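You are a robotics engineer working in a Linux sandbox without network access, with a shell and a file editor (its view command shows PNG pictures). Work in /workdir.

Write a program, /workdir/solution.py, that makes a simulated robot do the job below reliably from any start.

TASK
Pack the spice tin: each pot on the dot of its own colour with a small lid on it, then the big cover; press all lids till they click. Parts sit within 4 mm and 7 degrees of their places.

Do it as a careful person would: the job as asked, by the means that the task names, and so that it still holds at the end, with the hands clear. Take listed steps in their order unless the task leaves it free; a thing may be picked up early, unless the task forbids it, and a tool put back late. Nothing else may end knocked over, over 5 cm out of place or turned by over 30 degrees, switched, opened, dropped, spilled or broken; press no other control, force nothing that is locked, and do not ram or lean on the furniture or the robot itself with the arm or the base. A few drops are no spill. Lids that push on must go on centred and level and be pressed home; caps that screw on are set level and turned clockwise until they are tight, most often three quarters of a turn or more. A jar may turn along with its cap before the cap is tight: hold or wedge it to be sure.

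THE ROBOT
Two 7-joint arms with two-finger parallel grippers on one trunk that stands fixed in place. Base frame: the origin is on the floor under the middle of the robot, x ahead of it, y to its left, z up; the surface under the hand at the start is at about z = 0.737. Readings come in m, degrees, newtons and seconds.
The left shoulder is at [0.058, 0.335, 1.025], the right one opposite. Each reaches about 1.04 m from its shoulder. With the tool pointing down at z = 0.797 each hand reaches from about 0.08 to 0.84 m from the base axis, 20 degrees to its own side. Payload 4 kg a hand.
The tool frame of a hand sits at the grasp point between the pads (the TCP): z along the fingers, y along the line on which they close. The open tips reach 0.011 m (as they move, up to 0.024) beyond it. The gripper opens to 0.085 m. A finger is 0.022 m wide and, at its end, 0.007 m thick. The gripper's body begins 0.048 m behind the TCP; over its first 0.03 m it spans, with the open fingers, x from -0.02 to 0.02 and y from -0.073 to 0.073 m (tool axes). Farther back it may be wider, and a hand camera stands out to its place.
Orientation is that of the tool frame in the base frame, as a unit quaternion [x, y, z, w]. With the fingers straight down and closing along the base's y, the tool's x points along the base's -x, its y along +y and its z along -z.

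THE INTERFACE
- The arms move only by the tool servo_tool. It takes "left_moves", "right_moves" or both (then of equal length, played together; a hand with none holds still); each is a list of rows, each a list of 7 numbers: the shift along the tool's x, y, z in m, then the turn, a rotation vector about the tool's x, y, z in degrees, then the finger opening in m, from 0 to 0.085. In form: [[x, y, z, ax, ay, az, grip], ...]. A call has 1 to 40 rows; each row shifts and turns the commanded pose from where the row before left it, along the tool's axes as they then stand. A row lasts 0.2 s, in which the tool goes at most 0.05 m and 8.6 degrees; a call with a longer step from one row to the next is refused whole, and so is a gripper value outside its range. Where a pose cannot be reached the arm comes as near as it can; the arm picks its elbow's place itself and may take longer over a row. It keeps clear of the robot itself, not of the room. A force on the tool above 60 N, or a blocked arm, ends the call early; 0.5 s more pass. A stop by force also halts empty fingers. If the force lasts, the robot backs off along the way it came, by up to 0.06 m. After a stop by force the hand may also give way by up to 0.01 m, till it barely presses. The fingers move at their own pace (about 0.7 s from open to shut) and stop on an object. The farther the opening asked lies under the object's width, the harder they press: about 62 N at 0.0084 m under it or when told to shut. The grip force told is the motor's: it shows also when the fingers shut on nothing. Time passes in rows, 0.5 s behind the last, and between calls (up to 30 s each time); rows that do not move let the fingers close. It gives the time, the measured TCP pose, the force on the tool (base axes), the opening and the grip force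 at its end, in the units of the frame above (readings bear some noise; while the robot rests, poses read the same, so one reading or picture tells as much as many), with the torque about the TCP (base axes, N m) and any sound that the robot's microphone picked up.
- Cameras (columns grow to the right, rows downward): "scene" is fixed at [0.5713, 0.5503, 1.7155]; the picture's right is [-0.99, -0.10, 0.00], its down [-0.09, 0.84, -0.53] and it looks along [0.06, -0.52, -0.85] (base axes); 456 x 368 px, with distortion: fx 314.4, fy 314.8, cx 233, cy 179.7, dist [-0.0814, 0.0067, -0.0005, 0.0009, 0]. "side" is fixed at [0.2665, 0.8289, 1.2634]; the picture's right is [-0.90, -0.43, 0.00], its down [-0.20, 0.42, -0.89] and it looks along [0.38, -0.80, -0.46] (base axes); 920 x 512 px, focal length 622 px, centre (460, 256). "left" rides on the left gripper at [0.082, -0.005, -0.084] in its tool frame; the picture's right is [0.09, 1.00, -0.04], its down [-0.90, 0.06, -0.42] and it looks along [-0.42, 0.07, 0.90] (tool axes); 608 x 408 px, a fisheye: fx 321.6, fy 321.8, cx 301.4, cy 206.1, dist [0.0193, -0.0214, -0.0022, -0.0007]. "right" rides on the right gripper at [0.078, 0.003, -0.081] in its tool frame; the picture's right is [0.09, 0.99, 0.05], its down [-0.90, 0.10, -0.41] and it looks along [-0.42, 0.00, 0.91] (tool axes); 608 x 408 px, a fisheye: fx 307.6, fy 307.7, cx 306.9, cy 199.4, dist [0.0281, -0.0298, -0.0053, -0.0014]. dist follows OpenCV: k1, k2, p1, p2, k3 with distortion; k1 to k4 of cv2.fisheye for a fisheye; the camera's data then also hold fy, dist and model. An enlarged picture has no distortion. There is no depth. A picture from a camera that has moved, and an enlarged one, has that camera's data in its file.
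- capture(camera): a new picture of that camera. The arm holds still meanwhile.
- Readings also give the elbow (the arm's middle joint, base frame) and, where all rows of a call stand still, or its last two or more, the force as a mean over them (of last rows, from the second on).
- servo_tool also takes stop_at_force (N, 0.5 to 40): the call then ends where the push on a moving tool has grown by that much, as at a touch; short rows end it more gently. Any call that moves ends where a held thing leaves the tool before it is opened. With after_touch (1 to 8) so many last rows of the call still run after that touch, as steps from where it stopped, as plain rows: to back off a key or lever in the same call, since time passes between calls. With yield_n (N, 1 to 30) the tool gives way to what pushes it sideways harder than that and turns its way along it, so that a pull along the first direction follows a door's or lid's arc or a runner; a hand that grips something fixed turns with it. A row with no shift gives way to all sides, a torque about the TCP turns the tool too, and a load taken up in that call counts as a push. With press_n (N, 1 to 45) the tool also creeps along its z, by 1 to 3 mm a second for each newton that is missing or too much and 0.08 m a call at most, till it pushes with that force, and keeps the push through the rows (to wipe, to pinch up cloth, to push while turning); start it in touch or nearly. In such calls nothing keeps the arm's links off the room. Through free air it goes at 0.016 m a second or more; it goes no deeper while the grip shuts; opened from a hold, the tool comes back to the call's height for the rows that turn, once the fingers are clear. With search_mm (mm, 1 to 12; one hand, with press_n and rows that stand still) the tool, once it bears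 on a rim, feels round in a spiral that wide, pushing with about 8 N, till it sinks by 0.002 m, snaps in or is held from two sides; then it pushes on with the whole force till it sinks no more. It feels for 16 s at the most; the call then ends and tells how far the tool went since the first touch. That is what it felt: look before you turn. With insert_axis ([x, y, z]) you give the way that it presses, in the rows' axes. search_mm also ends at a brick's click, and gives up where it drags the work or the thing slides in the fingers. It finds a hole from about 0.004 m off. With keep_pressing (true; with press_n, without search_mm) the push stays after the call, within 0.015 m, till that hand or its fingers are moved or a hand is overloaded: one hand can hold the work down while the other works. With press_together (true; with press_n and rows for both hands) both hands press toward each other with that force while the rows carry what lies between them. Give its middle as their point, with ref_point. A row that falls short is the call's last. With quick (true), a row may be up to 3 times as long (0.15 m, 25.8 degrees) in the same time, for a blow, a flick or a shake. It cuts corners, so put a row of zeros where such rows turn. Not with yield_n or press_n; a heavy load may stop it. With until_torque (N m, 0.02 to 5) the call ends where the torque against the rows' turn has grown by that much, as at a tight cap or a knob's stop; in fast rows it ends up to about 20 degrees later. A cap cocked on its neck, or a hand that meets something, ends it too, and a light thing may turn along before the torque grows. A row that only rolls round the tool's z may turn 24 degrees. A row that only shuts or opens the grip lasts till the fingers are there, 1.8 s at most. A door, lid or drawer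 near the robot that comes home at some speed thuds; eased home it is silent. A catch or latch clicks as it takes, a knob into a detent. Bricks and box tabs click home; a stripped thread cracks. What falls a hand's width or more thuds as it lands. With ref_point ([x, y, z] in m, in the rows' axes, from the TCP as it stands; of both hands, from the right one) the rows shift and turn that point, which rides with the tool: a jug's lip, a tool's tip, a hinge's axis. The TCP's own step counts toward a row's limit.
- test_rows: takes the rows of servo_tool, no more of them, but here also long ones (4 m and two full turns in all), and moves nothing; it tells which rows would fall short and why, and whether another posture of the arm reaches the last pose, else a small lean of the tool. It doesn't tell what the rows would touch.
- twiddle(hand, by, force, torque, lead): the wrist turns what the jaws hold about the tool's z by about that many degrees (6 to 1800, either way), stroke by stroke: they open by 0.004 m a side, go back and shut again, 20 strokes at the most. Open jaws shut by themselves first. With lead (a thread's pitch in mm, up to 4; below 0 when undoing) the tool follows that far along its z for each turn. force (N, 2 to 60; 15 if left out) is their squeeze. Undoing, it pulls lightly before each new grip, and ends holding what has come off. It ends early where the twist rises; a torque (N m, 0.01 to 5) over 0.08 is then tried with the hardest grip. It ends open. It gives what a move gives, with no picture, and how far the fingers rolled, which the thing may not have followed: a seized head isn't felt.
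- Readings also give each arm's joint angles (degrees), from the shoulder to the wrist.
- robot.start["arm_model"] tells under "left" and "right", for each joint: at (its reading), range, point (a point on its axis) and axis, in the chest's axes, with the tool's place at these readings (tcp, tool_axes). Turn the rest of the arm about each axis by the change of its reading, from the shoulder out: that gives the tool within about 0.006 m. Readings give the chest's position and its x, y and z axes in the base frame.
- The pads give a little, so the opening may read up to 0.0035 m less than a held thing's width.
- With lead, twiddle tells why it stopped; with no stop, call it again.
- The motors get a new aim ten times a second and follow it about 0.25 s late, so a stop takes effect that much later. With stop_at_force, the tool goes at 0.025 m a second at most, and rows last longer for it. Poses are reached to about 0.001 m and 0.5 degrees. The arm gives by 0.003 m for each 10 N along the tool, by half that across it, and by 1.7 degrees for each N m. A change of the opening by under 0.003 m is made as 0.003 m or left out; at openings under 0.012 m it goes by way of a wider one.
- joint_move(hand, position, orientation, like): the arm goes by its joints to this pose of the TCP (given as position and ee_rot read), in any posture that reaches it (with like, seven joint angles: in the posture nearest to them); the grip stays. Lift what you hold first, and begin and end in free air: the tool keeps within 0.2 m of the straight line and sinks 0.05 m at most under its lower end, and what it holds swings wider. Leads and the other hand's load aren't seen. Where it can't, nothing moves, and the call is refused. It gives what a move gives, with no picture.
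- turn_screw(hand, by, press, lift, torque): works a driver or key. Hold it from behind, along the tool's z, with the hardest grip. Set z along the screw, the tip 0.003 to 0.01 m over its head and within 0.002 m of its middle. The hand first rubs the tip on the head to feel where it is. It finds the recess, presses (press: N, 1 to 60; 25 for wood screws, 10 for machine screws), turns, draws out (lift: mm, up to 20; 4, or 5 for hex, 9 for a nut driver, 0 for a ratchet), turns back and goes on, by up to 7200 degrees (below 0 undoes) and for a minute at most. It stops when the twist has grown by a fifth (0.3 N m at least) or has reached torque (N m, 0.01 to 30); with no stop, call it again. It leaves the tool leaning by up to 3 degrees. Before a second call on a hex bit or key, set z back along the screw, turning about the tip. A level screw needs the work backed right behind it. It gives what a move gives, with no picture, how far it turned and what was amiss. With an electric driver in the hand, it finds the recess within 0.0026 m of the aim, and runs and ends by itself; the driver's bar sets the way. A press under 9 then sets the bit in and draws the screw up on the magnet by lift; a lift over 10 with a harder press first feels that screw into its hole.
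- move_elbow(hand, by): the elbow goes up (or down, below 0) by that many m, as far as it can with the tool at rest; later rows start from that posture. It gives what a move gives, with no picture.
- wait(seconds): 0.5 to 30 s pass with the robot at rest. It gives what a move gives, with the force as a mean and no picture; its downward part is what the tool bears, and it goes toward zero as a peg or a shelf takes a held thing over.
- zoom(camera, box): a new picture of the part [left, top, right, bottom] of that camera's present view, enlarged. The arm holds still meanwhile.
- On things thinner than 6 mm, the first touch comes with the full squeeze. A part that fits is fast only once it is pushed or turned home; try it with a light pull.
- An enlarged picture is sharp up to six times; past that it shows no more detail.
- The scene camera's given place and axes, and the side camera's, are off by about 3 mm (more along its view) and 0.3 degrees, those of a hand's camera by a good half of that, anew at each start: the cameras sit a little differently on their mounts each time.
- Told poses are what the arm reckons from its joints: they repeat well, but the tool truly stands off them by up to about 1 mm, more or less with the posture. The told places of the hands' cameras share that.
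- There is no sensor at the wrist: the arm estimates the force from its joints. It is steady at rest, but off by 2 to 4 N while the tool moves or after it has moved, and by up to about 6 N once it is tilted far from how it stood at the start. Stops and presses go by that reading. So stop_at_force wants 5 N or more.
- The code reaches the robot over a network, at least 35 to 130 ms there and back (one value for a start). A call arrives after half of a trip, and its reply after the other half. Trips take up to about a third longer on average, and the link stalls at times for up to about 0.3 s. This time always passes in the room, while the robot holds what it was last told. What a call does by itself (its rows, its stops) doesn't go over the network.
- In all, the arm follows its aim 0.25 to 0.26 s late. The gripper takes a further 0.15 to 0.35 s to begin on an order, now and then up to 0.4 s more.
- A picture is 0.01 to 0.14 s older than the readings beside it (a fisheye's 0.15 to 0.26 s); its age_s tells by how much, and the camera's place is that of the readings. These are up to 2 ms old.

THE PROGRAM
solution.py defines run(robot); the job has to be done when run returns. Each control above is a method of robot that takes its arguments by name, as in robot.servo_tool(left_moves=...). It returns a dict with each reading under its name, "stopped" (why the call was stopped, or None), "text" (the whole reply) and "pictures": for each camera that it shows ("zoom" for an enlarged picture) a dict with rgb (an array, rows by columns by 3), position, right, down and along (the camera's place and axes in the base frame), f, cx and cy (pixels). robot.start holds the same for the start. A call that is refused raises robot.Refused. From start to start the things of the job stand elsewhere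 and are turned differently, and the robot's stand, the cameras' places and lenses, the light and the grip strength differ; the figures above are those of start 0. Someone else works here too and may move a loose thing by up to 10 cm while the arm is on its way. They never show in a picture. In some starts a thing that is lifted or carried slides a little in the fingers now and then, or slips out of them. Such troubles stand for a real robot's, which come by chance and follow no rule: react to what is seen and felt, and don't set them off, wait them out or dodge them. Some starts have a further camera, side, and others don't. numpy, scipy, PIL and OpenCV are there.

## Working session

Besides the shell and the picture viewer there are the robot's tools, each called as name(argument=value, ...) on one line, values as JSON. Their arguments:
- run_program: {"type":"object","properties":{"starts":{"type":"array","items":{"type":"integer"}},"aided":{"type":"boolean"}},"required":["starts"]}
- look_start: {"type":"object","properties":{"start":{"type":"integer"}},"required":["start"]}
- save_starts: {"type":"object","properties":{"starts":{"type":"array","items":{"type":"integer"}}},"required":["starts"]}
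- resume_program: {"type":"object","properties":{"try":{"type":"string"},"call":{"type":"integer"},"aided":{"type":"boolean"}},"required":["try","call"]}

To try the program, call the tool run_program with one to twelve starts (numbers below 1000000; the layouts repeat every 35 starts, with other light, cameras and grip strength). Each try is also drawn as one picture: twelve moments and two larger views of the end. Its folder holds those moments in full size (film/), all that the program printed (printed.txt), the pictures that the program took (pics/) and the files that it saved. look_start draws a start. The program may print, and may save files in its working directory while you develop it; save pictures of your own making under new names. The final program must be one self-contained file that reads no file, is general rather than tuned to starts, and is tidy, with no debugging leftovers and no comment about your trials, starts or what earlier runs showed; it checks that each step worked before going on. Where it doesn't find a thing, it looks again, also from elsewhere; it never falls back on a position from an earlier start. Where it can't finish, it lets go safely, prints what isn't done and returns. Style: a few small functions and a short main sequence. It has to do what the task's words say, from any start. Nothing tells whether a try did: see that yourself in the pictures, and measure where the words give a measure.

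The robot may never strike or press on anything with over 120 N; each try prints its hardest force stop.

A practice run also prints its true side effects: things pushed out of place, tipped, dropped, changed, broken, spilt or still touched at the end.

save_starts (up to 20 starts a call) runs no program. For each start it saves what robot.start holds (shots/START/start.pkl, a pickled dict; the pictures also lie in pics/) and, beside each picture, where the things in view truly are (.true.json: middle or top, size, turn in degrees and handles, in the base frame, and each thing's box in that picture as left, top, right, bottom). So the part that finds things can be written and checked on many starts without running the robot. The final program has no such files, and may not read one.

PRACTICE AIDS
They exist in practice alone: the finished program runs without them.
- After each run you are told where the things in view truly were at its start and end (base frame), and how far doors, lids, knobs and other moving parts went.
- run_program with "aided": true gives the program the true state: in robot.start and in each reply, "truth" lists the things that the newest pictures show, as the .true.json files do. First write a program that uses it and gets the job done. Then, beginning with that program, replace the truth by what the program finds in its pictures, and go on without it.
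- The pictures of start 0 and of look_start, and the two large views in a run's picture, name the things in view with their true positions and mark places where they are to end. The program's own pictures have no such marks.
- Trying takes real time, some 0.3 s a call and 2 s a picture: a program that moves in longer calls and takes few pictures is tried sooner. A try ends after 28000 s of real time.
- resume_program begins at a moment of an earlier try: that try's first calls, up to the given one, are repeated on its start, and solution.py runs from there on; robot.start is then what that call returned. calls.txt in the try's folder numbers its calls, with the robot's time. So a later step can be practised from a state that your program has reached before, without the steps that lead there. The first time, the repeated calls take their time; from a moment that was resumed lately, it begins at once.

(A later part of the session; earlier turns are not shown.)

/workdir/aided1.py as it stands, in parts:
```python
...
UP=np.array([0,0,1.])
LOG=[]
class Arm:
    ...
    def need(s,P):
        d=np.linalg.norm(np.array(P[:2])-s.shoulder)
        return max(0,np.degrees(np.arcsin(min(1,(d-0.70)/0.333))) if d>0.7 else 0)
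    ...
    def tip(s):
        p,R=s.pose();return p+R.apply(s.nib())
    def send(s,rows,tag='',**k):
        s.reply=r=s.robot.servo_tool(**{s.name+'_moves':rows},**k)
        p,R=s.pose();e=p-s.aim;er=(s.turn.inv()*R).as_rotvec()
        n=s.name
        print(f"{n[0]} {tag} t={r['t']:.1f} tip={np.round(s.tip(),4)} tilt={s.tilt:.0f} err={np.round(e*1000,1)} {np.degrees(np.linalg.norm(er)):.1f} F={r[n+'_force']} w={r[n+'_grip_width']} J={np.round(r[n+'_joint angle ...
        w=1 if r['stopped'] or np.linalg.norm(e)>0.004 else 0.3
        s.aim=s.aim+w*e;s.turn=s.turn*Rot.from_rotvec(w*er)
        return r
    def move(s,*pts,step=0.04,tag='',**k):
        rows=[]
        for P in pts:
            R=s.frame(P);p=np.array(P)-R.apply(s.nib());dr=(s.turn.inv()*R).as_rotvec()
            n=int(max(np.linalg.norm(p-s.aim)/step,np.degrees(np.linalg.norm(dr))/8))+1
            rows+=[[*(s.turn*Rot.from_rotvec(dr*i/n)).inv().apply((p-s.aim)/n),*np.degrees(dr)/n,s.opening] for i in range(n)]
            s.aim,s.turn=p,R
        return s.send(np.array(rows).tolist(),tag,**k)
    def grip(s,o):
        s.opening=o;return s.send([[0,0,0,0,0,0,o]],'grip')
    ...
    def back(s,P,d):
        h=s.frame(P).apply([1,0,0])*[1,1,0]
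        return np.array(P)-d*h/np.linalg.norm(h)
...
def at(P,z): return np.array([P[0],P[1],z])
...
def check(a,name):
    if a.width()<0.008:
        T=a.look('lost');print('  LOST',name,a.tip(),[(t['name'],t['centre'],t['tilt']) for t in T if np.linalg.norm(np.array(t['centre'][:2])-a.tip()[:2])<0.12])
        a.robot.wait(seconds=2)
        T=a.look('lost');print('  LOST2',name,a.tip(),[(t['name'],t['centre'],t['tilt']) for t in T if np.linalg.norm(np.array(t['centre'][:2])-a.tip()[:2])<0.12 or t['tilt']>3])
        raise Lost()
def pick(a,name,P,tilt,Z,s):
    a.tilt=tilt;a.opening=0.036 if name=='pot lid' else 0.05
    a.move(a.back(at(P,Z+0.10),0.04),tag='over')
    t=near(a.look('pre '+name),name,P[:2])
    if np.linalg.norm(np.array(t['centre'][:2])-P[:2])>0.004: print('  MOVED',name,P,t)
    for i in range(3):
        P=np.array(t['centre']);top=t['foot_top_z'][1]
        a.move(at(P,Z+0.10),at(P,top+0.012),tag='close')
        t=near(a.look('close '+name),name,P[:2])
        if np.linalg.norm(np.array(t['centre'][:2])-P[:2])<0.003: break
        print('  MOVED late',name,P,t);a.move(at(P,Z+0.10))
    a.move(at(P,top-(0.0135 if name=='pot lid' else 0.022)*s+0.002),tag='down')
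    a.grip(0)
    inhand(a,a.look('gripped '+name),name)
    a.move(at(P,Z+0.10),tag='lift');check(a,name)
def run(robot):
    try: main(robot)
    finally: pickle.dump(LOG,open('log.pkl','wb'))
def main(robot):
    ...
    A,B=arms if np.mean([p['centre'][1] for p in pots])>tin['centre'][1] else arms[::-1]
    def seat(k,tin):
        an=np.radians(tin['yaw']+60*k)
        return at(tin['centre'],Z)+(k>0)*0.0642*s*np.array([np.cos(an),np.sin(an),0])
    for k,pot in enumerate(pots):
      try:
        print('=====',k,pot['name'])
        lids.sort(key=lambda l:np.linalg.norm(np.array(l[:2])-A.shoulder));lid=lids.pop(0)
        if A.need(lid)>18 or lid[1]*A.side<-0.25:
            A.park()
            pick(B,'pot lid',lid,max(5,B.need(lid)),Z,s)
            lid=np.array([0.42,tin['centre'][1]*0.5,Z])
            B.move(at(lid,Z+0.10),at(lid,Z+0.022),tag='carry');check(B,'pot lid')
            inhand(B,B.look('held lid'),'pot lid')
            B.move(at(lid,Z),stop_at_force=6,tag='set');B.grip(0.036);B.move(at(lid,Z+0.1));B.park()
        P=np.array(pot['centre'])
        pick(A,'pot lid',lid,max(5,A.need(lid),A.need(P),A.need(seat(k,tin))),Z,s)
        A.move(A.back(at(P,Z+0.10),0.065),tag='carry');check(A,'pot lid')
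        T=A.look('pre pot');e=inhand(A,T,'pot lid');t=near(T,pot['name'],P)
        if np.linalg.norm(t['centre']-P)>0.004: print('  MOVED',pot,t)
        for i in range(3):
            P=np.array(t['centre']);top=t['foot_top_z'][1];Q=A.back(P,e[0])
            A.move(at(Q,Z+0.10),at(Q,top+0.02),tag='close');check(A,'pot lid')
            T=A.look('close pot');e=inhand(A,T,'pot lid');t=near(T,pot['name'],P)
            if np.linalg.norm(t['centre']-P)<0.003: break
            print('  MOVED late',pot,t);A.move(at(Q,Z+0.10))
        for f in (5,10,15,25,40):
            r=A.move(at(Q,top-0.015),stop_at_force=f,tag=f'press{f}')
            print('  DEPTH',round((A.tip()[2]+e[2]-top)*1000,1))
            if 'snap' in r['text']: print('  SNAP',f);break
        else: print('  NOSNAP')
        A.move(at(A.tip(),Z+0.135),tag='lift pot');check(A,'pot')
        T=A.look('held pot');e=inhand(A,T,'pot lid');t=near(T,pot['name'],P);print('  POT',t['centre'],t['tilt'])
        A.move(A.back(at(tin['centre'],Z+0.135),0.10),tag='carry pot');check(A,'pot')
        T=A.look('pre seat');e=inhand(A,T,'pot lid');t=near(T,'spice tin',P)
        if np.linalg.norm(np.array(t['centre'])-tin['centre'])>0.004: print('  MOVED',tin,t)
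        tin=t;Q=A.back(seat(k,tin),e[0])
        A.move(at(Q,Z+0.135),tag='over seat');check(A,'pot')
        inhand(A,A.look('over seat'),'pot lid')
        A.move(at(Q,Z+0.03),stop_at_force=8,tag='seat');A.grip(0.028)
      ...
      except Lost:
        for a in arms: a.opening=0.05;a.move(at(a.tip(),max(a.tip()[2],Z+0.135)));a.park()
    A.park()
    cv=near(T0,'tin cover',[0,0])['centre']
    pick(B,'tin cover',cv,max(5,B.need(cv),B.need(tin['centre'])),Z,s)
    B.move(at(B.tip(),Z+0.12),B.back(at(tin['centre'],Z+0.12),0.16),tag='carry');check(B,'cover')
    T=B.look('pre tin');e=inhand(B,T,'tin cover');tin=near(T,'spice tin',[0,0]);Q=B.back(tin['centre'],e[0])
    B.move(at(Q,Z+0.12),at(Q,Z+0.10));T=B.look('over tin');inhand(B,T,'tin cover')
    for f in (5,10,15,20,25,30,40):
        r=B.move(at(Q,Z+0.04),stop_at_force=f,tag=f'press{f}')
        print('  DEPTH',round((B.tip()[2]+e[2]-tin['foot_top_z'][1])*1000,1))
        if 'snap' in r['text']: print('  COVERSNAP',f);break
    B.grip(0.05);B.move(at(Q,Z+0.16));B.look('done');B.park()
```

View /workdir/v/a.png

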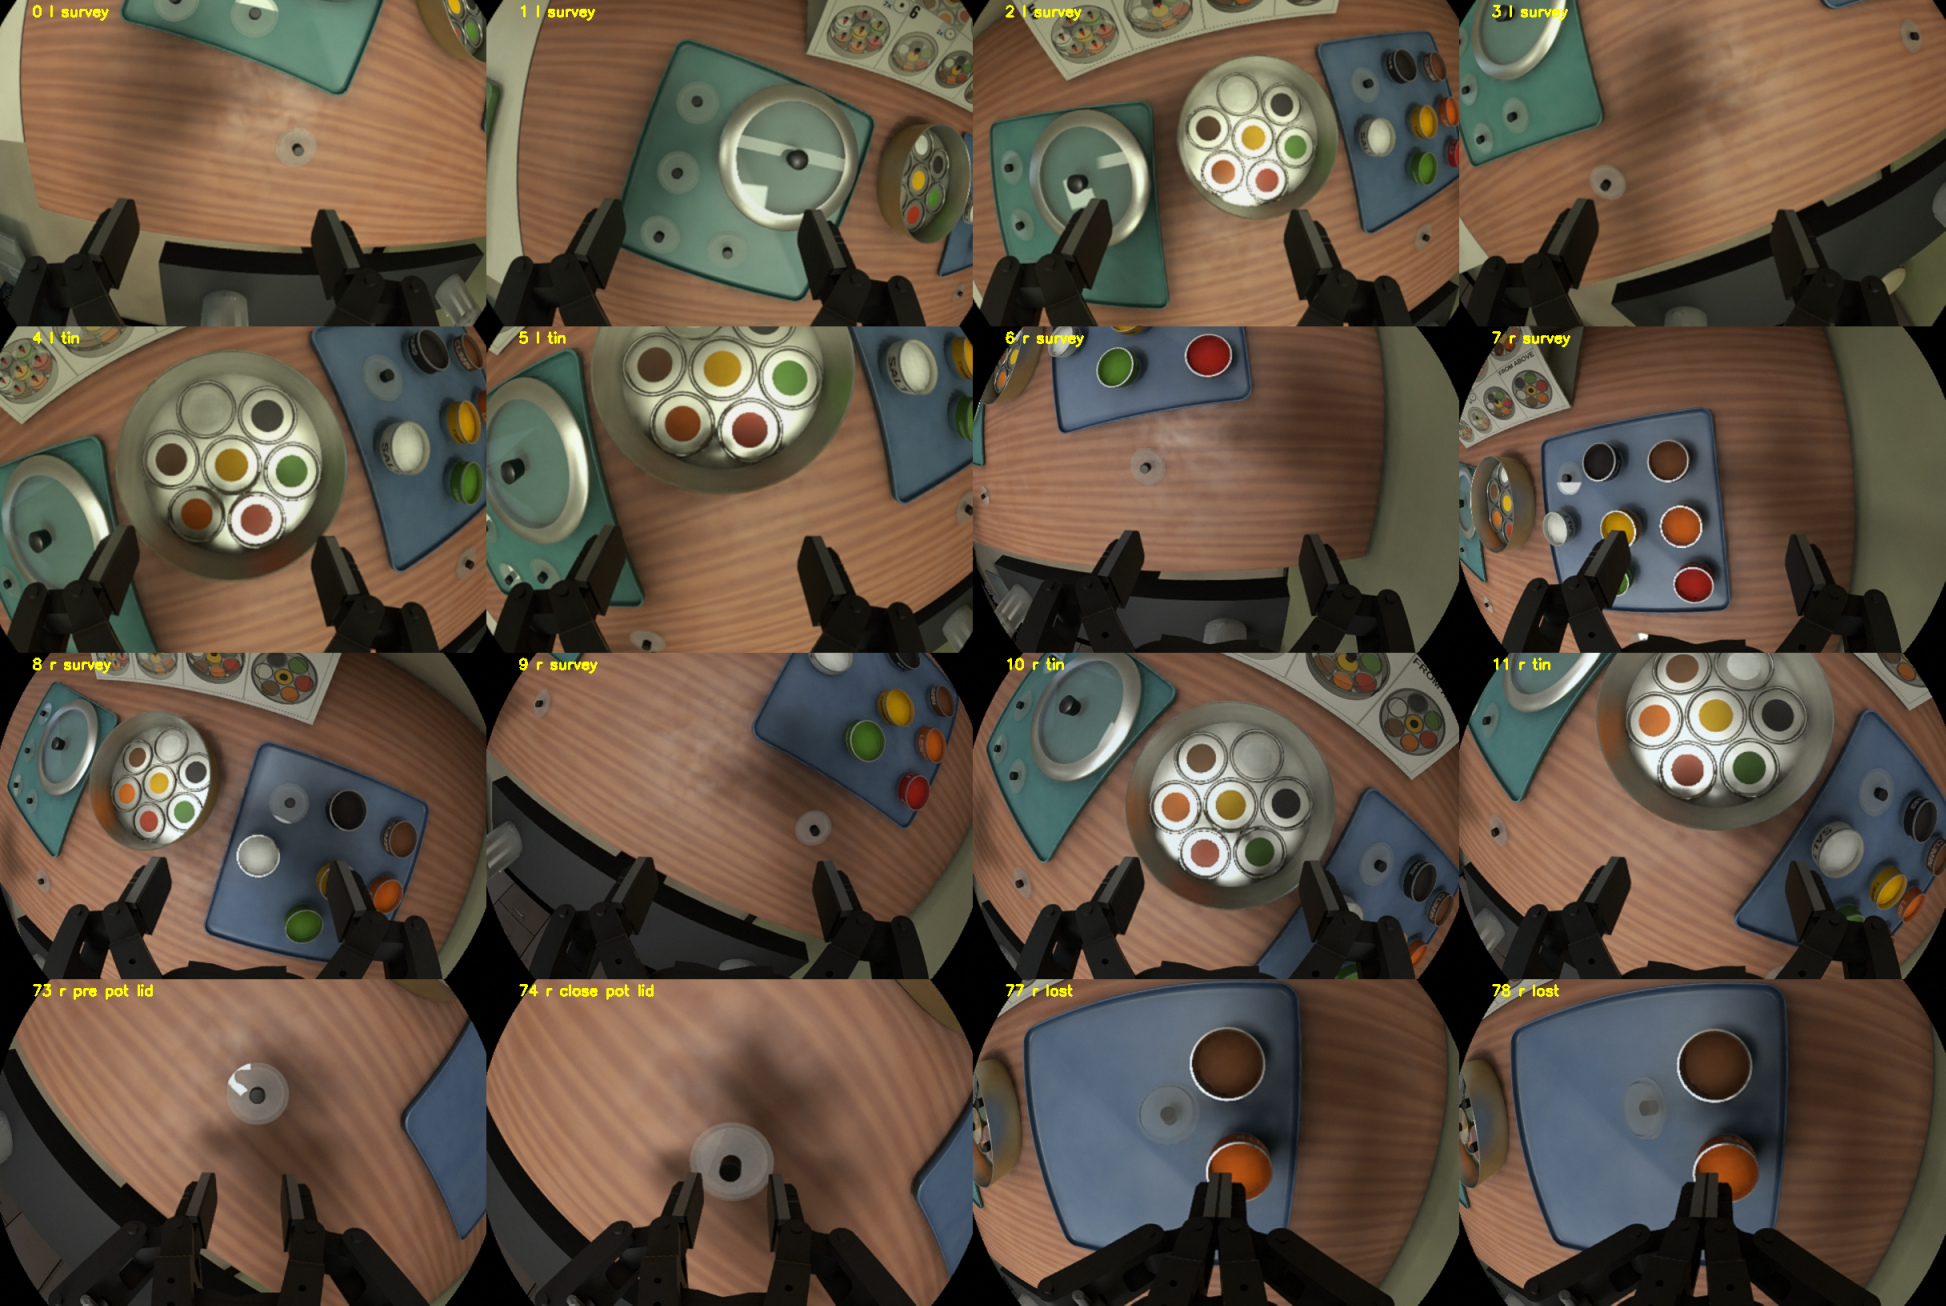

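```bash
cd /workdir; python3 - <<'E'
s=open('aided1.py').read()
s=s.replace("if A.need(lid)>18 or lid[1]*A.side<-0.25:","if (A.need(lid)>18 or lid[1]*A.side<-0.25) and B.need(lid)<=A.need(lid):")
s=s.replace("""    def grip(s,o):""","""    def press(s,f,lean):
        h=s.turn.apply([1,0,0])*[1,1,0];h/=np.linalg.norm(h)
        ax=s.turn.inv().apply(-UP*np.cos(np.radians(lean))-h*np.sin(np.radians(lean)))
        F0=np.array(s.reply[s.name+'_force']);p0=s.tip()
        r=s.send([[0,0,0,0,0,0,s.opening]]*4,f'press{f}',press_n=f,insert_axis=ax.tolist())
        F=np.array(r[s.name+'_force'])
        print(f"  PRESS f={f} lean={lean} tilt={s.tilt:.0f} d={np.linalg.norm(p0[:2]-s.shoulder):.2f} Fz={F[2]} Fr={F@h:.1f} Ft={F@np.cross(UP,h):.1f} dr={(s.tip()-p0)@h*1000:.1f} dz={(s.tip()-p0)[2]*1000:.1f}",'snap' in r['text'])
        return r
    def grip(s,o):""")
s=s.replace("""        for f in (5,10,15,25,40):
            r=A.move(at(Q,top-0.015),stop_at_force=f,tag=f'press{f}')
""","""        for f in (5,12,20,30,45):
            r=A.move(at(Q,top-0.015),stop_at_force=f,tag=f'press{f}') if f==5 else A.press(f,(10,20,28)[k%3])
""")
s=s.replace("""        A.move(at(A.tip(),Z+0.135),tag='lift pot');check(A,'pot')""","""        A.move(at(A.tip(),Z+0.10),tag='lift pot');check(A,'pot');A.move(at(Q,Z+0.135),tag='lift pot');check(A,'pot')""")
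s=s.replace("""    for f in (5,10,15,20,25,30,40):
        r=B.move(at(Q,Z+0.04),stop_at_force=f,tag=f'press{f}')
""","""    for f in (5,12,20,30,45):
        r=B.move(at(Q,Z+0.04),stop_at_force=f,tag=f'press{f}') if f==5 else B.press(f,20)
""")
s=s.replace("    B.grip(0.05);B.move(at(Q,Z+0.16))","    B.move(B.tip()+UP*0.0004*f,tag='ease');B.grip(0.05);B.move(at(Q,Z+0.16))")
s=s.replace("a.move(at(P,Z+0.10),tag='lift');check(a,name)","a.move(at(P,Z+0.085),tag='lift');check(a,name)")
s=s.replace("B.move(at(lid,Z+0.10),at(lid,Z+0.022),tag='carry')","B.move(at(lid,Z+0.085),at(lid,Z+0.022),tag='carry')")
s=s.replace("A.move(A.back(at(P,Z+0.10),0.065),tag='carry')","A.move(A.back(at(P,Z+0.085),0.065),tag='carry')")
s=s.replace("A.move(at(Q,Z+0.10),at(Q,top+0.02),tag='close')","A.move(at(Q,Z+0.085),at(Q,top+0.02),tag='close')")
s=s.replace("finally: pickle.dump(LOG,open('log.pkl','wb'))","finally: pickle.dump(LOG,open('log.pkl','wb'));print(' '*2000+'.')")
open('aided1.py','w').write(s)
E
cp aided1.py solution.py; df -h . | tail -1; du -sh runs/006_start9
```

```text
/dev/vda        252G  1.9G   80G   3% /
61M	runs/006_start9
```

run_program(starts=[36,38,41,43,47,49,53,61,65,68], aided=true)

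```text
start 36: the program ran to its end; ended at 419 s after 316 calls; force stops 0; side effects: none; picture: runs/007_start36/film.png
truly, at the start (base frame, m): spice tin middle [0.647, -0.113, 0.781], turned -154.0 degrees; turmeric pot middle [0.758, 0.158, 0.773], turned -137.0 degrees; chilli pot middle [0.571, 0.118, 0.773], turned 107.0 degrees; coriander pot middle [0.568, 0.205, 0.773], turned -134.0 degrees; mustard pot middle [0.669, 0.098, 0.773], turned 173.0 degrees; salt pot middle [0.69, 0.194, 0.773], turned -95.0 degrees; cumin pot middle [0.75, 0.083, 0.773], turned 34.0 degrees; lentil pot middle [0.7, 0.287, 0.773], turned -158.0 degrees; pot lid middle [0.598, 0.326, 0.764], turned -88.0 degrees; pot lid middle [0.797, 0.273, 0.764], turned -145.0 degrees; pot lid middle [0.591, -0.265, 0.764], turned 84.0 degrees; pot lid middle [0.565, -0.336, 0.764], turned 117.0 degrees; pot lid middle [0.43, -0.362, 0.76], turned 143.0 degrees; pot lid middle [0.665, -0.264, 0.764], turned 86.0 degrees; pot lid middle [0.768, -0.309, 0.764], turned 40.0 degrees; tin cover middle [0.694, -0.43, 0.772], turned 34.0 degrees
truly, at the end (base frame, m): spice tin middle [0.647, -0.113, 0.781], turned -154.0 degrees; turmeric pot middle [0.648, -0.113, 0.772], turned -159.0 degrees; chilli pot middle [0.643, -0.175, 0.772], turned 89.0 degrees; coriander pot middle [0.699, -0.147, 0.772], turned -156.0 degrees; mustard pot middle [0.703, -0.085, 0.772], turned 161.0 degrees; salt pot middle [0.651, -0.051, 0.772], turned -116.0 degrees; cumin pot middle [0.596, -0.078, 0.772], turned 16.0 degrees; lentil pot middle [0.591, -0.14, 0.772], turned 164.0 degrees; pot lid middle [0.648, -0.113, 0.797], turned -124.0 degrees; pot lid middle [0.643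, -0.175, 0.797], turned 179.0 degrees; pot lid middle [0.703, -0.085, 0.797], turned 130.0 degrees; pot lid middle [0.651, -0.051, 0.797], turned 169.0 degrees; pot lid middle [0.699, -0.147, 0.797], turned -174.0 degrees; pot lid middle [0.596, -0.078, 0.797], turned 127.0 degrees; pot lid middle [0.591, -0.14, 0.797], turned 81.0 degrees; tin cover middle [0.647, -0.113, 0.822], turned 63.0 degrees
] w=0.0248 J=[23 49  6 69 -6 57  4] ['stops so far: 1']
r grip t=414.2 tip=[ 0.6471 -0.1124  0.8204] tilt=5 err=[0. 0. 0.] 0.0 F=[0.4, -0.8, 0.4] w=0.05 J=[23 49  6 69 -6 57  4] ['stops so far: 1']
r  t=415.4 tip=[ 0.645  -0.1137  0.905 ] tilt=5 err=[-2.4 -0.6 -4. ] 0.9 F=[1.9, -0.7, -0.1] w=0.05 J=[23 44  6 62 -4 69  3] ['stops so far: 1']
r park t=418.9 tip=[ 0.3602 -0.3794  0.969 ] tilt=0 err=[ 0.3  0.5 -1. ] 0.4 F=[2.0, 0.6, -0.3] w=0.05 J=[  7   3  18 114  -1  63   3] ['stops so far: 1']
                                                                                                                                                                                                                                                                                                                                                                                                                                                                                                                                                                                                                                                                                                                                                                                                                                                                                                                                                                                                                                                                                                                                                                                                                                                                                                                                                                                                                                                                                                                                                         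                                                                                                                                                                                                                                                                                                                                                                                                                                                                                                                       .

start 38: the program ran to its end; ended at 351 s after 281 calls; force stops 0; side effects: none; picture: runs/007_start38/film.png
truly, at the start (base frame, m): spice tin middle [0.678, 0.0, 0.768], turned -78.0 degrees; turmeric pot middle [0.729, 0.372, 0.76], turned -1.0 degrees; chilli pot middle [0.719, 0.297, 0.76], turned 67.0 degrees; coriander pot middle [0.568, 0.216, 0.76], turned -105.0 degrees; mustard pot middle [0.833, 0.236, 0.76], turned -141.0 degrees; salt pot middle [0.685, 0.186, 0.76], turned 30.0 degrees; cumin pot middle [0.622, 0.33, 0.76], turned 104.0 degrees; lentil pot middle [0.783, 0.163, 0.76], turned 162.0 degrees; pot lid middle [0.517, 0.316, 0.747], turned 53.0 degrees; pot lid middle [0.866, 0.319, 0.751], turned -126.0 degrees; pot lid middle [0.576, -0.184, 0.751], turned -33.0 degrees; pot lid middle [0.589, -0.284, 0.751], turned -42.0 degrees; pot lid middle [0.423, -0.314, 0.747], turned -157.0 degrees; pot lid middle [0.646, -0.164, 0.751], turned 144.0 degrees; pot lid middle [0.76, -0.154, 0.751], turned -124.0 degrees; tin cover middle [0.737, -0.305, 0.759], turned 127.0 degrees
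truly, at the end (base frame, m): spice tin middle [0.677, -0.001, 0.768], turned -78.0 degrees; turmeric pot middle [0.677, 0.0, 0.76], turned -33.0 degrees; chilli pot middle [0.734, -0.02, 0.76], turned 42.0 degrees; coriander pot middle [0.721, 0.04, 0.76], turned -117.0 degrees; mustard pot middle [0.665, 0.059, 0.76], turned -158.0 degrees; salt pot middle [0.621, 0.019, 0.76], turned 13.0 degrees; cumin pot middle [0.633, -0.041, 0.76], turned 69.0 degrees; lentil pot middle [0.69, -0.06, 0.76], turned 142.0 degrees; pot lid middle [0.677, 0.0, 0.784], turned 28.0 degrees; pot lid middle [0.621, 0.019, 0.784], turned -155.0 degrees; pot lid middle [0.734, -0.02, 0.784], turned -17.0 degrees; pot lid middle [0.633, -0.041, 0.784], turned 2.0 degrees; pot lid middle [0.721, 0.04, 0.784], turned -100.0 degrees; pot lid middle [0.665, 0.059, 0.784], turned 160.0 degrees; pot lid middle [0.69, -0.06, 0.784], turned -86.0 degrees; tin cover middle [0.677, -0.001, 0.809], turned 153.0 degrees
1 45  1 70  0] ['stops so far: 1']
r grip t=347.1 tip=[ 6.783e-01 -2.000e-04  8.202e-01] tilt=5 err=[ 1.3  0.4 -1.2] 0.3 F=[-0.7, 0.2, 0.6] w=0.0499 J=[28 60 -1 44  1 70  0] ['stops so far: 1']
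r  t=348.0 tip=[ 0.6775 -0.      0.8976] tilt=5 err=[-0.4 -0.   0.6] 0.4 F=[-2.0, -0.8, 0.8] w=0.0499 J=[28 58 -1 35  1 82  0] ['stops so far: 1']
r park t=351.4 tip=[ 0.3589 -0.3798  0.9712] tilt=0 err=[-1.2  0.3  1.2] 0.4 F=[-0.3, 0.9, 0.5] w=0.0499 J=[  2   2  12 114   0  63   2] ['stops so far: 1']
                                                                                                                                                                                                                                                                                                                                                                                                                                                                                                                                                                                                                                                                                                                                                                                                                                                                                                                                                                                                                                                                                                                                                                                                                                                                                                                                                                                                                                                                                                                                                                                                                                                                                                                                                                                                                                                                                                                                                                                                                                                                                .

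start 41: the program ran to its end; ended at 302 s after 243 calls; force stops 0; side effects: none; picture: runs/007_start41/film.png
truly, at the start (base frame, m): spice tin middle [0.611, 0.093, 0.783], turned 111.0 degrees; turmeric pot middle [0.652, 0.273, 0.773], turned -125.0 degrees; chilli pot middle [0.553, 0.411, 0.773], turned 5.0 degrees; coriander pot middle [0.784, 0.38, 0.773], turned -47.0 degrees; mustard pot middle [0.783, 0.262, 0.773], turned -174.0 degrees; salt pot middle [0.644, 0.491, 0.773], turned -39.0 degrees; cumin pot middle [0.644, 0.385, 0.773], turned 3.0 degrees; lentil pot middle [0.568, 0.256, 0.773], turned -165.0 degrees; pot lid middle [0.49, 0.324, 0.762], turned -87.0 degrees; pot lid middle [0.748, 0.474, 0.763], turned -25.0 degrees; pot lid middle [0.541, -0.15, 0.763], turned 162.0 degrees; pot lid middle [0.585, -0.238, 0.763], turned -97.0 degrees; pot lid middle [0.435, -0.342, 0.76], turned 0.0 degrees; pot lid middle [0.623, -0.104, 0.763], turned 165.0 degrees; pot lid middle [0.732, -0.059, 0.763], turned -108.0 degrees; tin cover middle [0.749, -0.21, 0.772], turned -81.0 degrees
truly, at the end (base frame, m): spice tin middle [0.612, 0.091, 0.783], turned 111.0 degrees; turmeric pot middle [0.611, 0.09, 0.773], turned -142.0 degrees; chilli pot middle [0.547, 0.1, 0.773], turned -29.0 degrees; coriander pot middle [0.57, 0.039, 0.773], turned -81.0 degrees; mustard pot middle [0.635, 0.029, 0.773], turned 164.0 degrees; salt pot middle [0.677, 0.08, 0.773], turned -76.0 degrees; cumin pot middle [0.652, 0.141, 0.773], turned -21.0 degrees; lentil pot middle [0.588, 0.152, 0.773], turned -174.0 degrees; pot lid middle [0.611, 0.09, 0.8], turned -108.0 degrees; pot lid middle [0.57, 0.039, 0.8], turned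 -66.0 degrees; pot lid middle [0.547, 0.1, 0.8], turned -177.0 degrees; pot lid middle [0.652, 0.141, 0.8], turned -68.0 degrees; pot lid middle [0.677, 0.08, 0.8], turned 77.0 degrees; pot lid middle [0.635, 0.029, 0.8], turned 179.0 degrees; pot lid middle [0.588, 0.152, 0.8], turned -96.0 degrees; tin cover middle [0.612, 0.091, 0.827], turned -54.0 degrees
 60 -10  44   9  72  -3] ['stops so far: 1']
r grip t=296.2 tip=[0.6113 0.0902 0.8263] tilt=5 err=[1.2 1.2 0.4] 0.2 F=[0.8, -0.1, 0.1] w=0.0504 J=[ 34  61 -10  44   8  72  -3] ['stops so far: 1']
r  t=297.4 tip=[0.6158 0.0925 0.9264] tilt=5 err=[ 1.6  1.5 18.4] 1.1 F=[0.0, -0.4, -1.1] w=0.0504 J=[35 57 -9 34  8 84 -3] ['stops so far: 1']
r park t=301.8 tip=[ 0.36   -0.3802  0.969 ] tilt=0 err=[ 0.1 -0.2 -1. ] 0.4 F=[-1.5, 0.3, -0.5] w=0.0504 J=[ -3   3   7 114   0  63   2] ['stops so far: 1']
                                                                                                                                                                                                                                                                                                                                                                                                                                                                                                                                                                                                                                                                                                                                                                                                                                                                                                                                                                                                                                                                                                                                                                                                                                                                                                                                                                                                                                                                                                                                                                                                  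                                                                                                                                                                                                                                                                                                                                                                                                                                                                              .

start 43: the program ran to its end; ended at 359 s after 282 calls; force stops 0; side effects: none; picture: runs/007_start43/film.png
truly, at the start (base frame, m): spice tin middle [0.691, 0.002, 0.776], turned -94.0 degrees; turmeric pot middle [0.674, 0.299, 0.767], turned -94.0 degrees; chilli pot middle [0.589, 0.192, 0.767], turned 36.0 degrees; coriander pot middle [0.668, 0.372, 0.767], turned -16.0 degrees; mustard pot middle [0.802, 0.215, 0.767], turned -134.0 degrees; salt pot middle [0.58, 0.267, 0.767], turned -121.0 degrees; cumin pot middle [0.718, 0.185, 0.767], turned -30.0 degrees; lentil pot middle [0.778, 0.292, 0.767], turned 144.0 degrees; pot lid middle [0.41, 0.282, 0.753], turned 140.0 degrees; pot lid middle [0.749, 0.398, 0.757], turned 84.0 degrees; pot lid middle [0.531, -0.225, 0.757], turned 160.0 degrees; pot lid middle [0.55, -0.286, 0.757], turned -177.0 degrees; pot lid middle [0.481, -0.381, 0.753], turned 48.0 degrees; pot lid middle [0.594, -0.206, 0.757], turned -130.0 degrees; pot lid middle [0.723, -0.153, 0.757], turned -20.0 degrees; tin cover middle [0.712, -0.305, 0.766], turned -123.0 degrees
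truly, at the end (base frame, m): spice tin middle [0.69, 0.0, 0.776], turned -94.0 degrees; turmeric pot middle [0.691, -0.001, 0.767], turned -119.0 degrees; chilli pot middle [0.746, -0.038, 0.767], turned 23.0 degrees; coriander pot middle [0.75, 0.03, 0.767], turned -41.0 degrees; mustard pot middle [0.695, 0.067, 0.767], turned -146.0 degrees; salt pot middle [0.635, 0.037, 0.767], turned -141.0 degrees; cumin pot middle [0.63, -0.031, 0.767], turned -49.0 degrees; lentil pot middle [0.686, -0.068, 0.767], turned 115.0 degrees; pot lid middle [0.691, -0.001, 0.794], turned 120.0 degrees; pot lid middle [0.746, -0.038, 0.794], turned 50.0 degrees; pot lid middle [0.75, 0.03, 0.794], turned -173.0 degrees; pot lid middle [0.635, 0.037, 0.794], turned -124.0 degrees; pot lid middle [0.686, -0.068, 0.794], turned 108.0 degrees; pot lid middle [0.695, 0.067, 0.794], turned -107.0 degrees; pot lid middle [0.63, -0.031, 0.794], turned 20.0 degrees; tin cover middle [0.69, 0.0, 0.821], turned -96.0 degrees
27 63 -1 37  1 76  0] ['stops so far: 1']
r grip t=353.8 tip=[ 0.6886 -0.0014  0.8257] tilt=5 err=[0.8 0.  0. ] 0.0 F=[0.9, -1.2, 1.7] w=0.0499 J=[27 63 -1 37  1 76  0] ['stops so far: 1']
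r  t=354.8 tip=[6.934e-01 5.000e-04 9.187e-01] tilt=5 err=[ 2.   0.3 17.7] 0.7 F=[1.0, -2.2, 0.3] w=0.0499 J=[27 61 -1 25  1 88  0] ['stops so far: 1']
r park t=359.0 tip=[ 0.3604 -0.38    0.9685] tilt=0 err=[ 0.3  0.  -1.5] 0.3 F=[2.2, -1.2, 1.4] w=0.0499 J=[  1   3  11 114  -1  63   2] ['stops so far: 1']
                                                                                                                                                                                                                                                                                                                                                                                                                                                                                                                                                                                                                                                                                                                                                                                                                                                                                                                                                                                                                                                                                                                                                                                                                                                                                                                                                                                                                                                                                                                                                                                                                                                                                                                                                                                                                                                                                                                                                                                                                                                                                .

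start 47: the program ran to its end; ended at 417 s after 321 calls; force stops 0; side effects: none; picture: runs/007_start47/film.png
truly, at the start (base frame, m): spice tin middle [0.7, -0.067, 0.772], turned -22.0 degrees; turmeric pot middle [0.671, 0.258, 0.763], turned -4.0 degrees; chilli pot middle [0.739, 0.115, 0.763], turned -80.0 degrees; coriander pot middle [0.722, 0.327, 0.763], turned -56.0 degrees; mustard pot middle [0.783, 0.207, 0.763], turned -18.0 degrees; salt pot middle [0.583, 0.264, 0.763], turned -140.0 degrees; cumin pot middle [0.643, 0.147, 0.763], turned -96.0 degrees; lentil pot middle [0.553, 0.169, 0.763], turned 174.0 degrees; pot lid middle [0.387, 0.203, 0.751], turned -18.0 degrees; pot lid middle [0.829, 0.287, 0.755], turned -131.0 degrees; pot lid middle [0.496, -0.267, 0.755], turned 1.0 degrees; pot lid middle [0.515, -0.366, 0.755], turned 101.0 degrees; pot lid middle [0.388, -0.367, 0.751], turned 54.0 degrees; pot lid middle [0.612, -0.265, 0.755], turned -51.0 degrees; pot lid middle [0.711, -0.213, 0.755], turned 117.0 degrees; tin cover middle [0.678, -0.403, 0.762], turned 37.0 degrees
truly, at the end (base frame, m): spice tin middle [0.704, -0.074, 0.772], turned -22.0 degrees; turmeric pot middle [0.703, -0.074, 0.763], turned -28.0 degrees; chilli pot middle [0.751, -0.036, 0.763], turned -89.0 degrees; coriander pot middle [0.695, -0.014, 0.763], turned -83.0 degrees; mustard pot middle [0.646, -0.052, 0.763], turned -41.0 degrees; salt pot middle [0.655, -0.113, 0.763], turned -169.0 degrees; cumin pot middle [0.712, -0.135, 0.763], turned -114.0 degrees; lentil pot middle [0.76, -0.097, 0.763], turned 162.0 degrees; pot lid middle [0.703, -0.074, 0.788], turned 58.0 degrees; pot lid middle [0.695, -0.014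, 0.788], turned -155.0 degrees; pot lid middle [0.751, -0.036, 0.788], turned 51.0 degrees; pot lid middle [0.712, -0.135, 0.788], turned 155.0 degrees; pot lid middle [0.646, -0.052, 0.788], turned 112.0 degrees; pot lid middle [0.655, -0.113, 0.788], turned -8.0 degrees; pot lid middle [0.76, -0.097, 0.788], turned 160.0 degrees; tin cover middle [0.704, -0.074, 0.814], turned 65.0 degrees
 68   6] ['stops so far: 2']
r grip t=412.6 tip=[ 0.7028 -0.0746  0.8127] tilt=5 err=[-0.1 -0.1  0. ] 0.0 F=[0.1, 1.2, -0.4] w=0.0507 J=[ 26  59  12  49 -11  68   6] ['stops so far: 2']
r  t=413.8 tip=[ 0.702  -0.0744  0.8955] tilt=5 err=[-1.8 -0.5 -4.5] 0.6 F=[-0.2, 1.4, -0.9] w=0.0504 J=[ 25  57  12  38 -10  81   4] ['stops so far: 2']
r park t=417.0 tip=[ 0.3604 -0.3798  0.9688] tilt=0 err=[ 0.4  0.1 -1.2] 0.4 F=[-0.9, 0.9, -0.9] w=0.0504 J=[ 12   3  24 114  -2  63   4] ['stops so far: 2']
                                                                                                                                                                                                                                                                                                                                                                                                                                                                                                                                                                                                                                                                                                                                                                                                                                                                                                                                                                                                                                                                                                                                                                                                                                                                                                                                                                                                                                                                                                                                                                  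                                                                                                                                                                                                                                                                                                                                                                                                                                                                                                              .

start 49: the program ran to its end; ended at 369 s after 279 calls; force stops 0; side effects: none; picture: runs/007_start49/film.png
truly, at the start (base frame, m): spice tin middle [0.707, -0.101, 0.766], turned -104.0 degrees; turmeric pot middle [0.684, -0.491, 0.757], turned -77.0 degrees; chilli pot middle [0.784, -0.463, 0.757], turned 31.0 degrees; coriander pot middle [0.673, -0.299, 0.757], turned 95.0 degrees; mustard pot middle [0.571, -0.393, 0.757], turned -136.0 degrees; salt pot middle [0.581, -0.479, 0.757], turned -62.0 degrees; cumin pot middle [0.791, -0.366, 0.757], turned 86.0 degrees; lentil pot middle [0.675, -0.396, 0.757], turned 97.0 degrees; pot lid middle [0.441, 0.14, 0.745], turned 19.0 degrees; pot lid middle [0.777, -0.293, 0.749], turned -23.0 degrees; pot lid middle [0.635, 0.333, 0.749], turned 43.0 degrees; pot lid middle [0.594, 0.221, 0.749], turned 22.0 degrees; pot lid middle [0.372, -0.329, 0.745], turned 157.0 degrees; pot lid middle [0.73, 0.299, 0.749], turned -59.0 degrees; pot lid middle [0.804, 0.25, 0.749], turned -7.0 degrees; tin cover middle [0.72, 0.133, 0.756], turned 163.0 degrees
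truly, at the end (base frame, m): spice tin middle [0.709, -0.097, 0.766], turned -105.0 degrees; turmeric pot middle [0.708, -0.097, 0.757], turned -42.0 degrees; chilli pot middle [0.751, -0.14, 0.757], turned 56.0 degrees; coriander pot middle [0.767, -0.08, 0.757], turned 111.0 degrees; mustard pot middle [0.723, -0.038, 0.757], turned -106.0 degrees; salt pot middle [0.666, -0.054, 0.757], turned -22.0 degrees; cumin pot middle [0.65, -0.113, 0.757], turned 108.0 degrees; lentil pot middle [0.693, -0.156, 0.757], turned 118.0 degrees; pot lid middle [0.751, -0.14, 0.782], turned -20.0 degrees; pot lid middle [0.767, -0.08, 0.782], turned -8.0 degrees; pot lid middle [0.666, -0.054, 0.782], turned -18.0 degrees; pot lid middle [0.723, -0.038, 0.782], turned -2.0 degrees; pot lid middle [0.708, -0.097, 0.782], turned 138.0 degrees; pot lid middle [0.65, -0.113, 0.782], turned -122.0 degrees; pot lid middle [0.693, -0.156, 0.782], turned -68.0 degrees; tin cover middle [0.709, -0.097, 0.807], turned 147.0 degrees
ilt=14 err=[ -2.9   2.3 -12.1] 1.4 F=[3.0, -2.5, 14.7] w=0.025 J=[34 65  2 38 -2 61  1] []
l grip t=363.1 tip=[ 0.7085 -0.0967  0.8054] tilt=14 err=[-0.3  0.2 -0.1] 0.0 F=[0.6, -1.0, -0.5] w=0.0499 J=[34 65  2 38 -2 61  1] []
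l  t=364.4 tip=[ 0.7081 -0.0963  0.8748] tilt=14 err=[ -2.7   1.9 -19.1] 2.0 F=[-0.1, -0.2, -1.5] w=0.0499 J=[33 69  2 16 -2 83  1] []
l park t=369.2 tip=[0.3582 0.3779 0.9728] tilt=0 err=[-1.7 -2.   2.8] 0.5 F=[-0.9, 1.1, 0.7] w=0.0499 J=[  6   2  16 114  -1  64   2] []
                                                                                                                                                                                                                                                                                                                                                                                                                                                                                                                                                                                                                                                                                                                                                                                                                                                                                                                                                                                                                                                                                                                                                                                                                                                                                                                                                                                                                                                                                                                                                                                                                                                                                                                                                                                                                                                                                                                                                                                                                                                                                .

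start 53: the program ran to its end; ended at 310 s after 254 calls; force stops 0; side effects: none; picture: runs/007_start53/film.png
truly, at the start (base frame, m): spice tin middle [0.57, 0.053, 0.78], turned -155.0 degrees; turmeric pot middle [0.642, 0.371, 0.77], turned -108.0 degrees; chilli pot middle [0.563, 0.448, 0.77], turned -60.0 degrees; coriander pot middle [0.746, 0.266, 0.77], turned -88.0 degrees; mustard pot middle [0.731, 0.337, 0.77], turned -17.0 degrees; salt pot middle [0.531, 0.291, 0.77], turned 157.0 degrees; cumin pot middle [0.641, 0.275, 0.77], turned 147.0 degrees; lentil pot middle [0.69, 0.441, 0.77], turned -90.0 degrees; pot lid middle [0.436, 0.375, 0.756], turned -127.0 degrees; pot lid middle [0.763, 0.461, 0.761], turned -107.0 degrees; pot lid middle [0.559, -0.149, 0.761], turned -132.0 degrees; pot lid middle [0.579, -0.23, 0.761], turned -19.0 degrees; pot lid middle [0.381, -0.225, 0.756], turned -27.0 degrees; pot lid middle [0.643, -0.105, 0.761], turned -177.0 degrees; pot lid middle [0.745, -0.088, 0.761], turned 170.0 degrees; tin cover middle [0.729, -0.237, 0.769], turned 84.0 degrees
truly, at the end (base frame, m): spice tin middle [0.567, 0.049, 0.78], turned -156.0 degrees; turmeric pot middle [0.567, 0.05, 0.77], turned -140.0 degrees; chilli pot middle [0.561, -0.017, 0.77], turned -108.0 degrees; coriander pot middle [0.62, 0.011, 0.77], turned -112.0 degrees; mustard pot middle [0.628, 0.077, 0.77], turned -41.0 degrees; salt pot middle [0.573, 0.115, 0.77], turned 140.0 degrees; cumin pot middle [0.514, 0.088, 0.77], turned 125.0 degrees; lentil pot middle [0.506, 0.023, 0.77], turned -134.0 degrees; pot lid middle [0.567, 0.05, 0.797], turned -162.0 degrees; pot lid middle [0.628, 0.077, 0.797], turned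 -141.0 degrees; pot lid middle [0.62, 0.011, 0.797], turned -118.0 degrees; pot lid middle [0.514, 0.088, 0.797], turned 1.0 degrees; pot lid middle [0.561, -0.017, 0.797], turned -2.0 degrees; pot lid middle [0.573, 0.115, 0.797], turned -162.0 degrees; pot lid middle [0.506, 0.023, 0.797], turned -153.0 degrees; tin cover middle [0.567, 0.049, 0.824], turned 113.0 degrees
err=[ -4.2  -3.3 -18.2] 1.1 F=[4.5, 2.9, 19.0] w=0.0269 J=[ 32  50 -10  67  10  57  -6] []
r grip t=304.4 tip=[0.5669 0.0494 0.8236] tilt=5 err=[-0.1  0.  -0.1] 0.0 F=[1.1, 0.0, -0.8] w=0.0496 J=[ 32  50 -10  68   9  57  -6] []
r  t=306.4 tip=[0.5685 0.0483 0.8869] tilt=5 err=[ -2.6  -3.  -18.1] 2.3 F=[0.0, -0.5, 0.0] w=0.0496 J=[33 49 -9 57  7 72 -3] []
r park t=309.9 tip=[ 0.3592 -0.3794  0.9701] tilt=0 err=[-0.8  0.5  0.1] 0.2 F=[2.1, -0.8, -0.1] w=0.0496 J=[ -2   3   9 114  -1  63   2] []
                                                                                                                                                                                                                                                                                                                                                                                                                                                                                                                                                                                                                                                                                                                                                                                                                                                                                                                                                                                                                                                                                                                                                                                                                                                                                                                                                                                                                                                                                                                                                                                    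                                                                                                                                                                                                                                                                                                                                                                                                                                                                                            .

start 61: the program ran to its end; ended at 437 s after 322 calls; force stops 0; side effects: none; picture: runs/007_start61/film.png
truly, at the start (base frame, m): spice tin middle [0.682, -0.12, 0.764], turned -89.0 degrees; turmeric pot middle [0.664, 0.205, 0.755], turned 30.0 degrees; chilli pot middle [0.592, 0.2, 0.755], turned -136.0 degrees; coriander pot middle [0.546, 0.136, 0.755], turned 44.0 degrees; mustard pot middle [0.728, 0.27, 0.755], turned 131.0 degrees; salt pot middle [0.649, 0.115, 0.755], turned -104.0 degrees; cumin pot middle [0.747, 0.07, 0.755], turned -110.0 degrees; lentil pot middle [0.767, 0.179, 0.755], turned 127.0 degrees; pot lid middle [0.487, 0.206, 0.743], turned -56.0 degrees; pot lid middle [0.803, 0.264, 0.747], turned -117.0 degrees; pot lid middle [0.569, -0.277, 0.747], turned -2.0 degrees; pot lid middle [0.573, -0.396, 0.747], turned 127.0 degrees; pot lid middle [0.385, -0.402, 0.743], turned 95.0 degrees; pot lid middle [0.649, -0.307, 0.747], turned -25.0 degrees; pot lid middle [0.775, -0.292, 0.747], turned -143.0 degrees; tin cover middle [0.705, -0.442, 0.754], turned -66.0 degrees
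truly, at the end (base frame, m): spice tin middle [0.682, -0.122, 0.764], turned -89.0 degrees; turmeric pot middle [0.682, -0.121, 0.755], turned 7.0 degrees; chilli pot middle [0.732, -0.15, 0.755], turned -155.0 degrees; coriander pot middle [0.732, -0.091, 0.755], turned 35.0 degrees; mustard pot middle [0.681, -0.062, 0.755], turned 104.0 degrees; salt pot middle [0.63, -0.093, 0.755], turned -120.0 degrees; cumin pot middle [0.63, -0.152, 0.755], turned -128.0 degrees; lentil pot middle [0.683, -0.181, 0.755], turned 100.0 degrees; pot lid middle [0.682, -0.121, 0.779], turned -73.0 degrees; pot lid middle [0.732, -0.15, 0.779], turned -146.0 degrees; pot lid middle [0.732, -0.091, 0.779], turned 45.0 degrees; pot lid middle [0.63, -0.152, 0.779], turned 175.0 degrees; pot lid middle [0.681, -0.062, 0.779], turned 158.0 degrees; pot lid middle [0.63, -0.093, 0.779], turned 22.0 degrees; pot lid middle [0.683, -0.181, 0.779], turned -100.0 degrees; tin cover middle [0.682, -0.122, 0.803], turned -37.0 degrees
9 -14  63   9] ['stops so far: 2']
r grip t=433.0 tip=[ 0.6843 -0.1224  0.8161] tilt=5 err=[0.7 0.6 1.6] 0.4 F=[1.3, -0.2, 0.3] w=0.0505 J=[ 25  54  15  60 -14  63   9] ['stops so far: 2']
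r  t=434.0 tip=[ 0.6835 -0.1188  0.8987] tilt=5 err=[0.4 1.6 5.7] 0.4 F=[1.1, -0.3, -0.1] w=0.0505 J=[ 25  50  16  53 -13  74   7] ['stops so far: 2']
r park t=437.1 tip=[ 0.36   -0.3807  0.9701] tilt=0 err=[ 0.  -0.8  0.1] 0.2 F=[0.8, -0.8, -0.4] w=0.0505 J=[ 16   3  27 114  -2  63   4] ['stops so far: 2']
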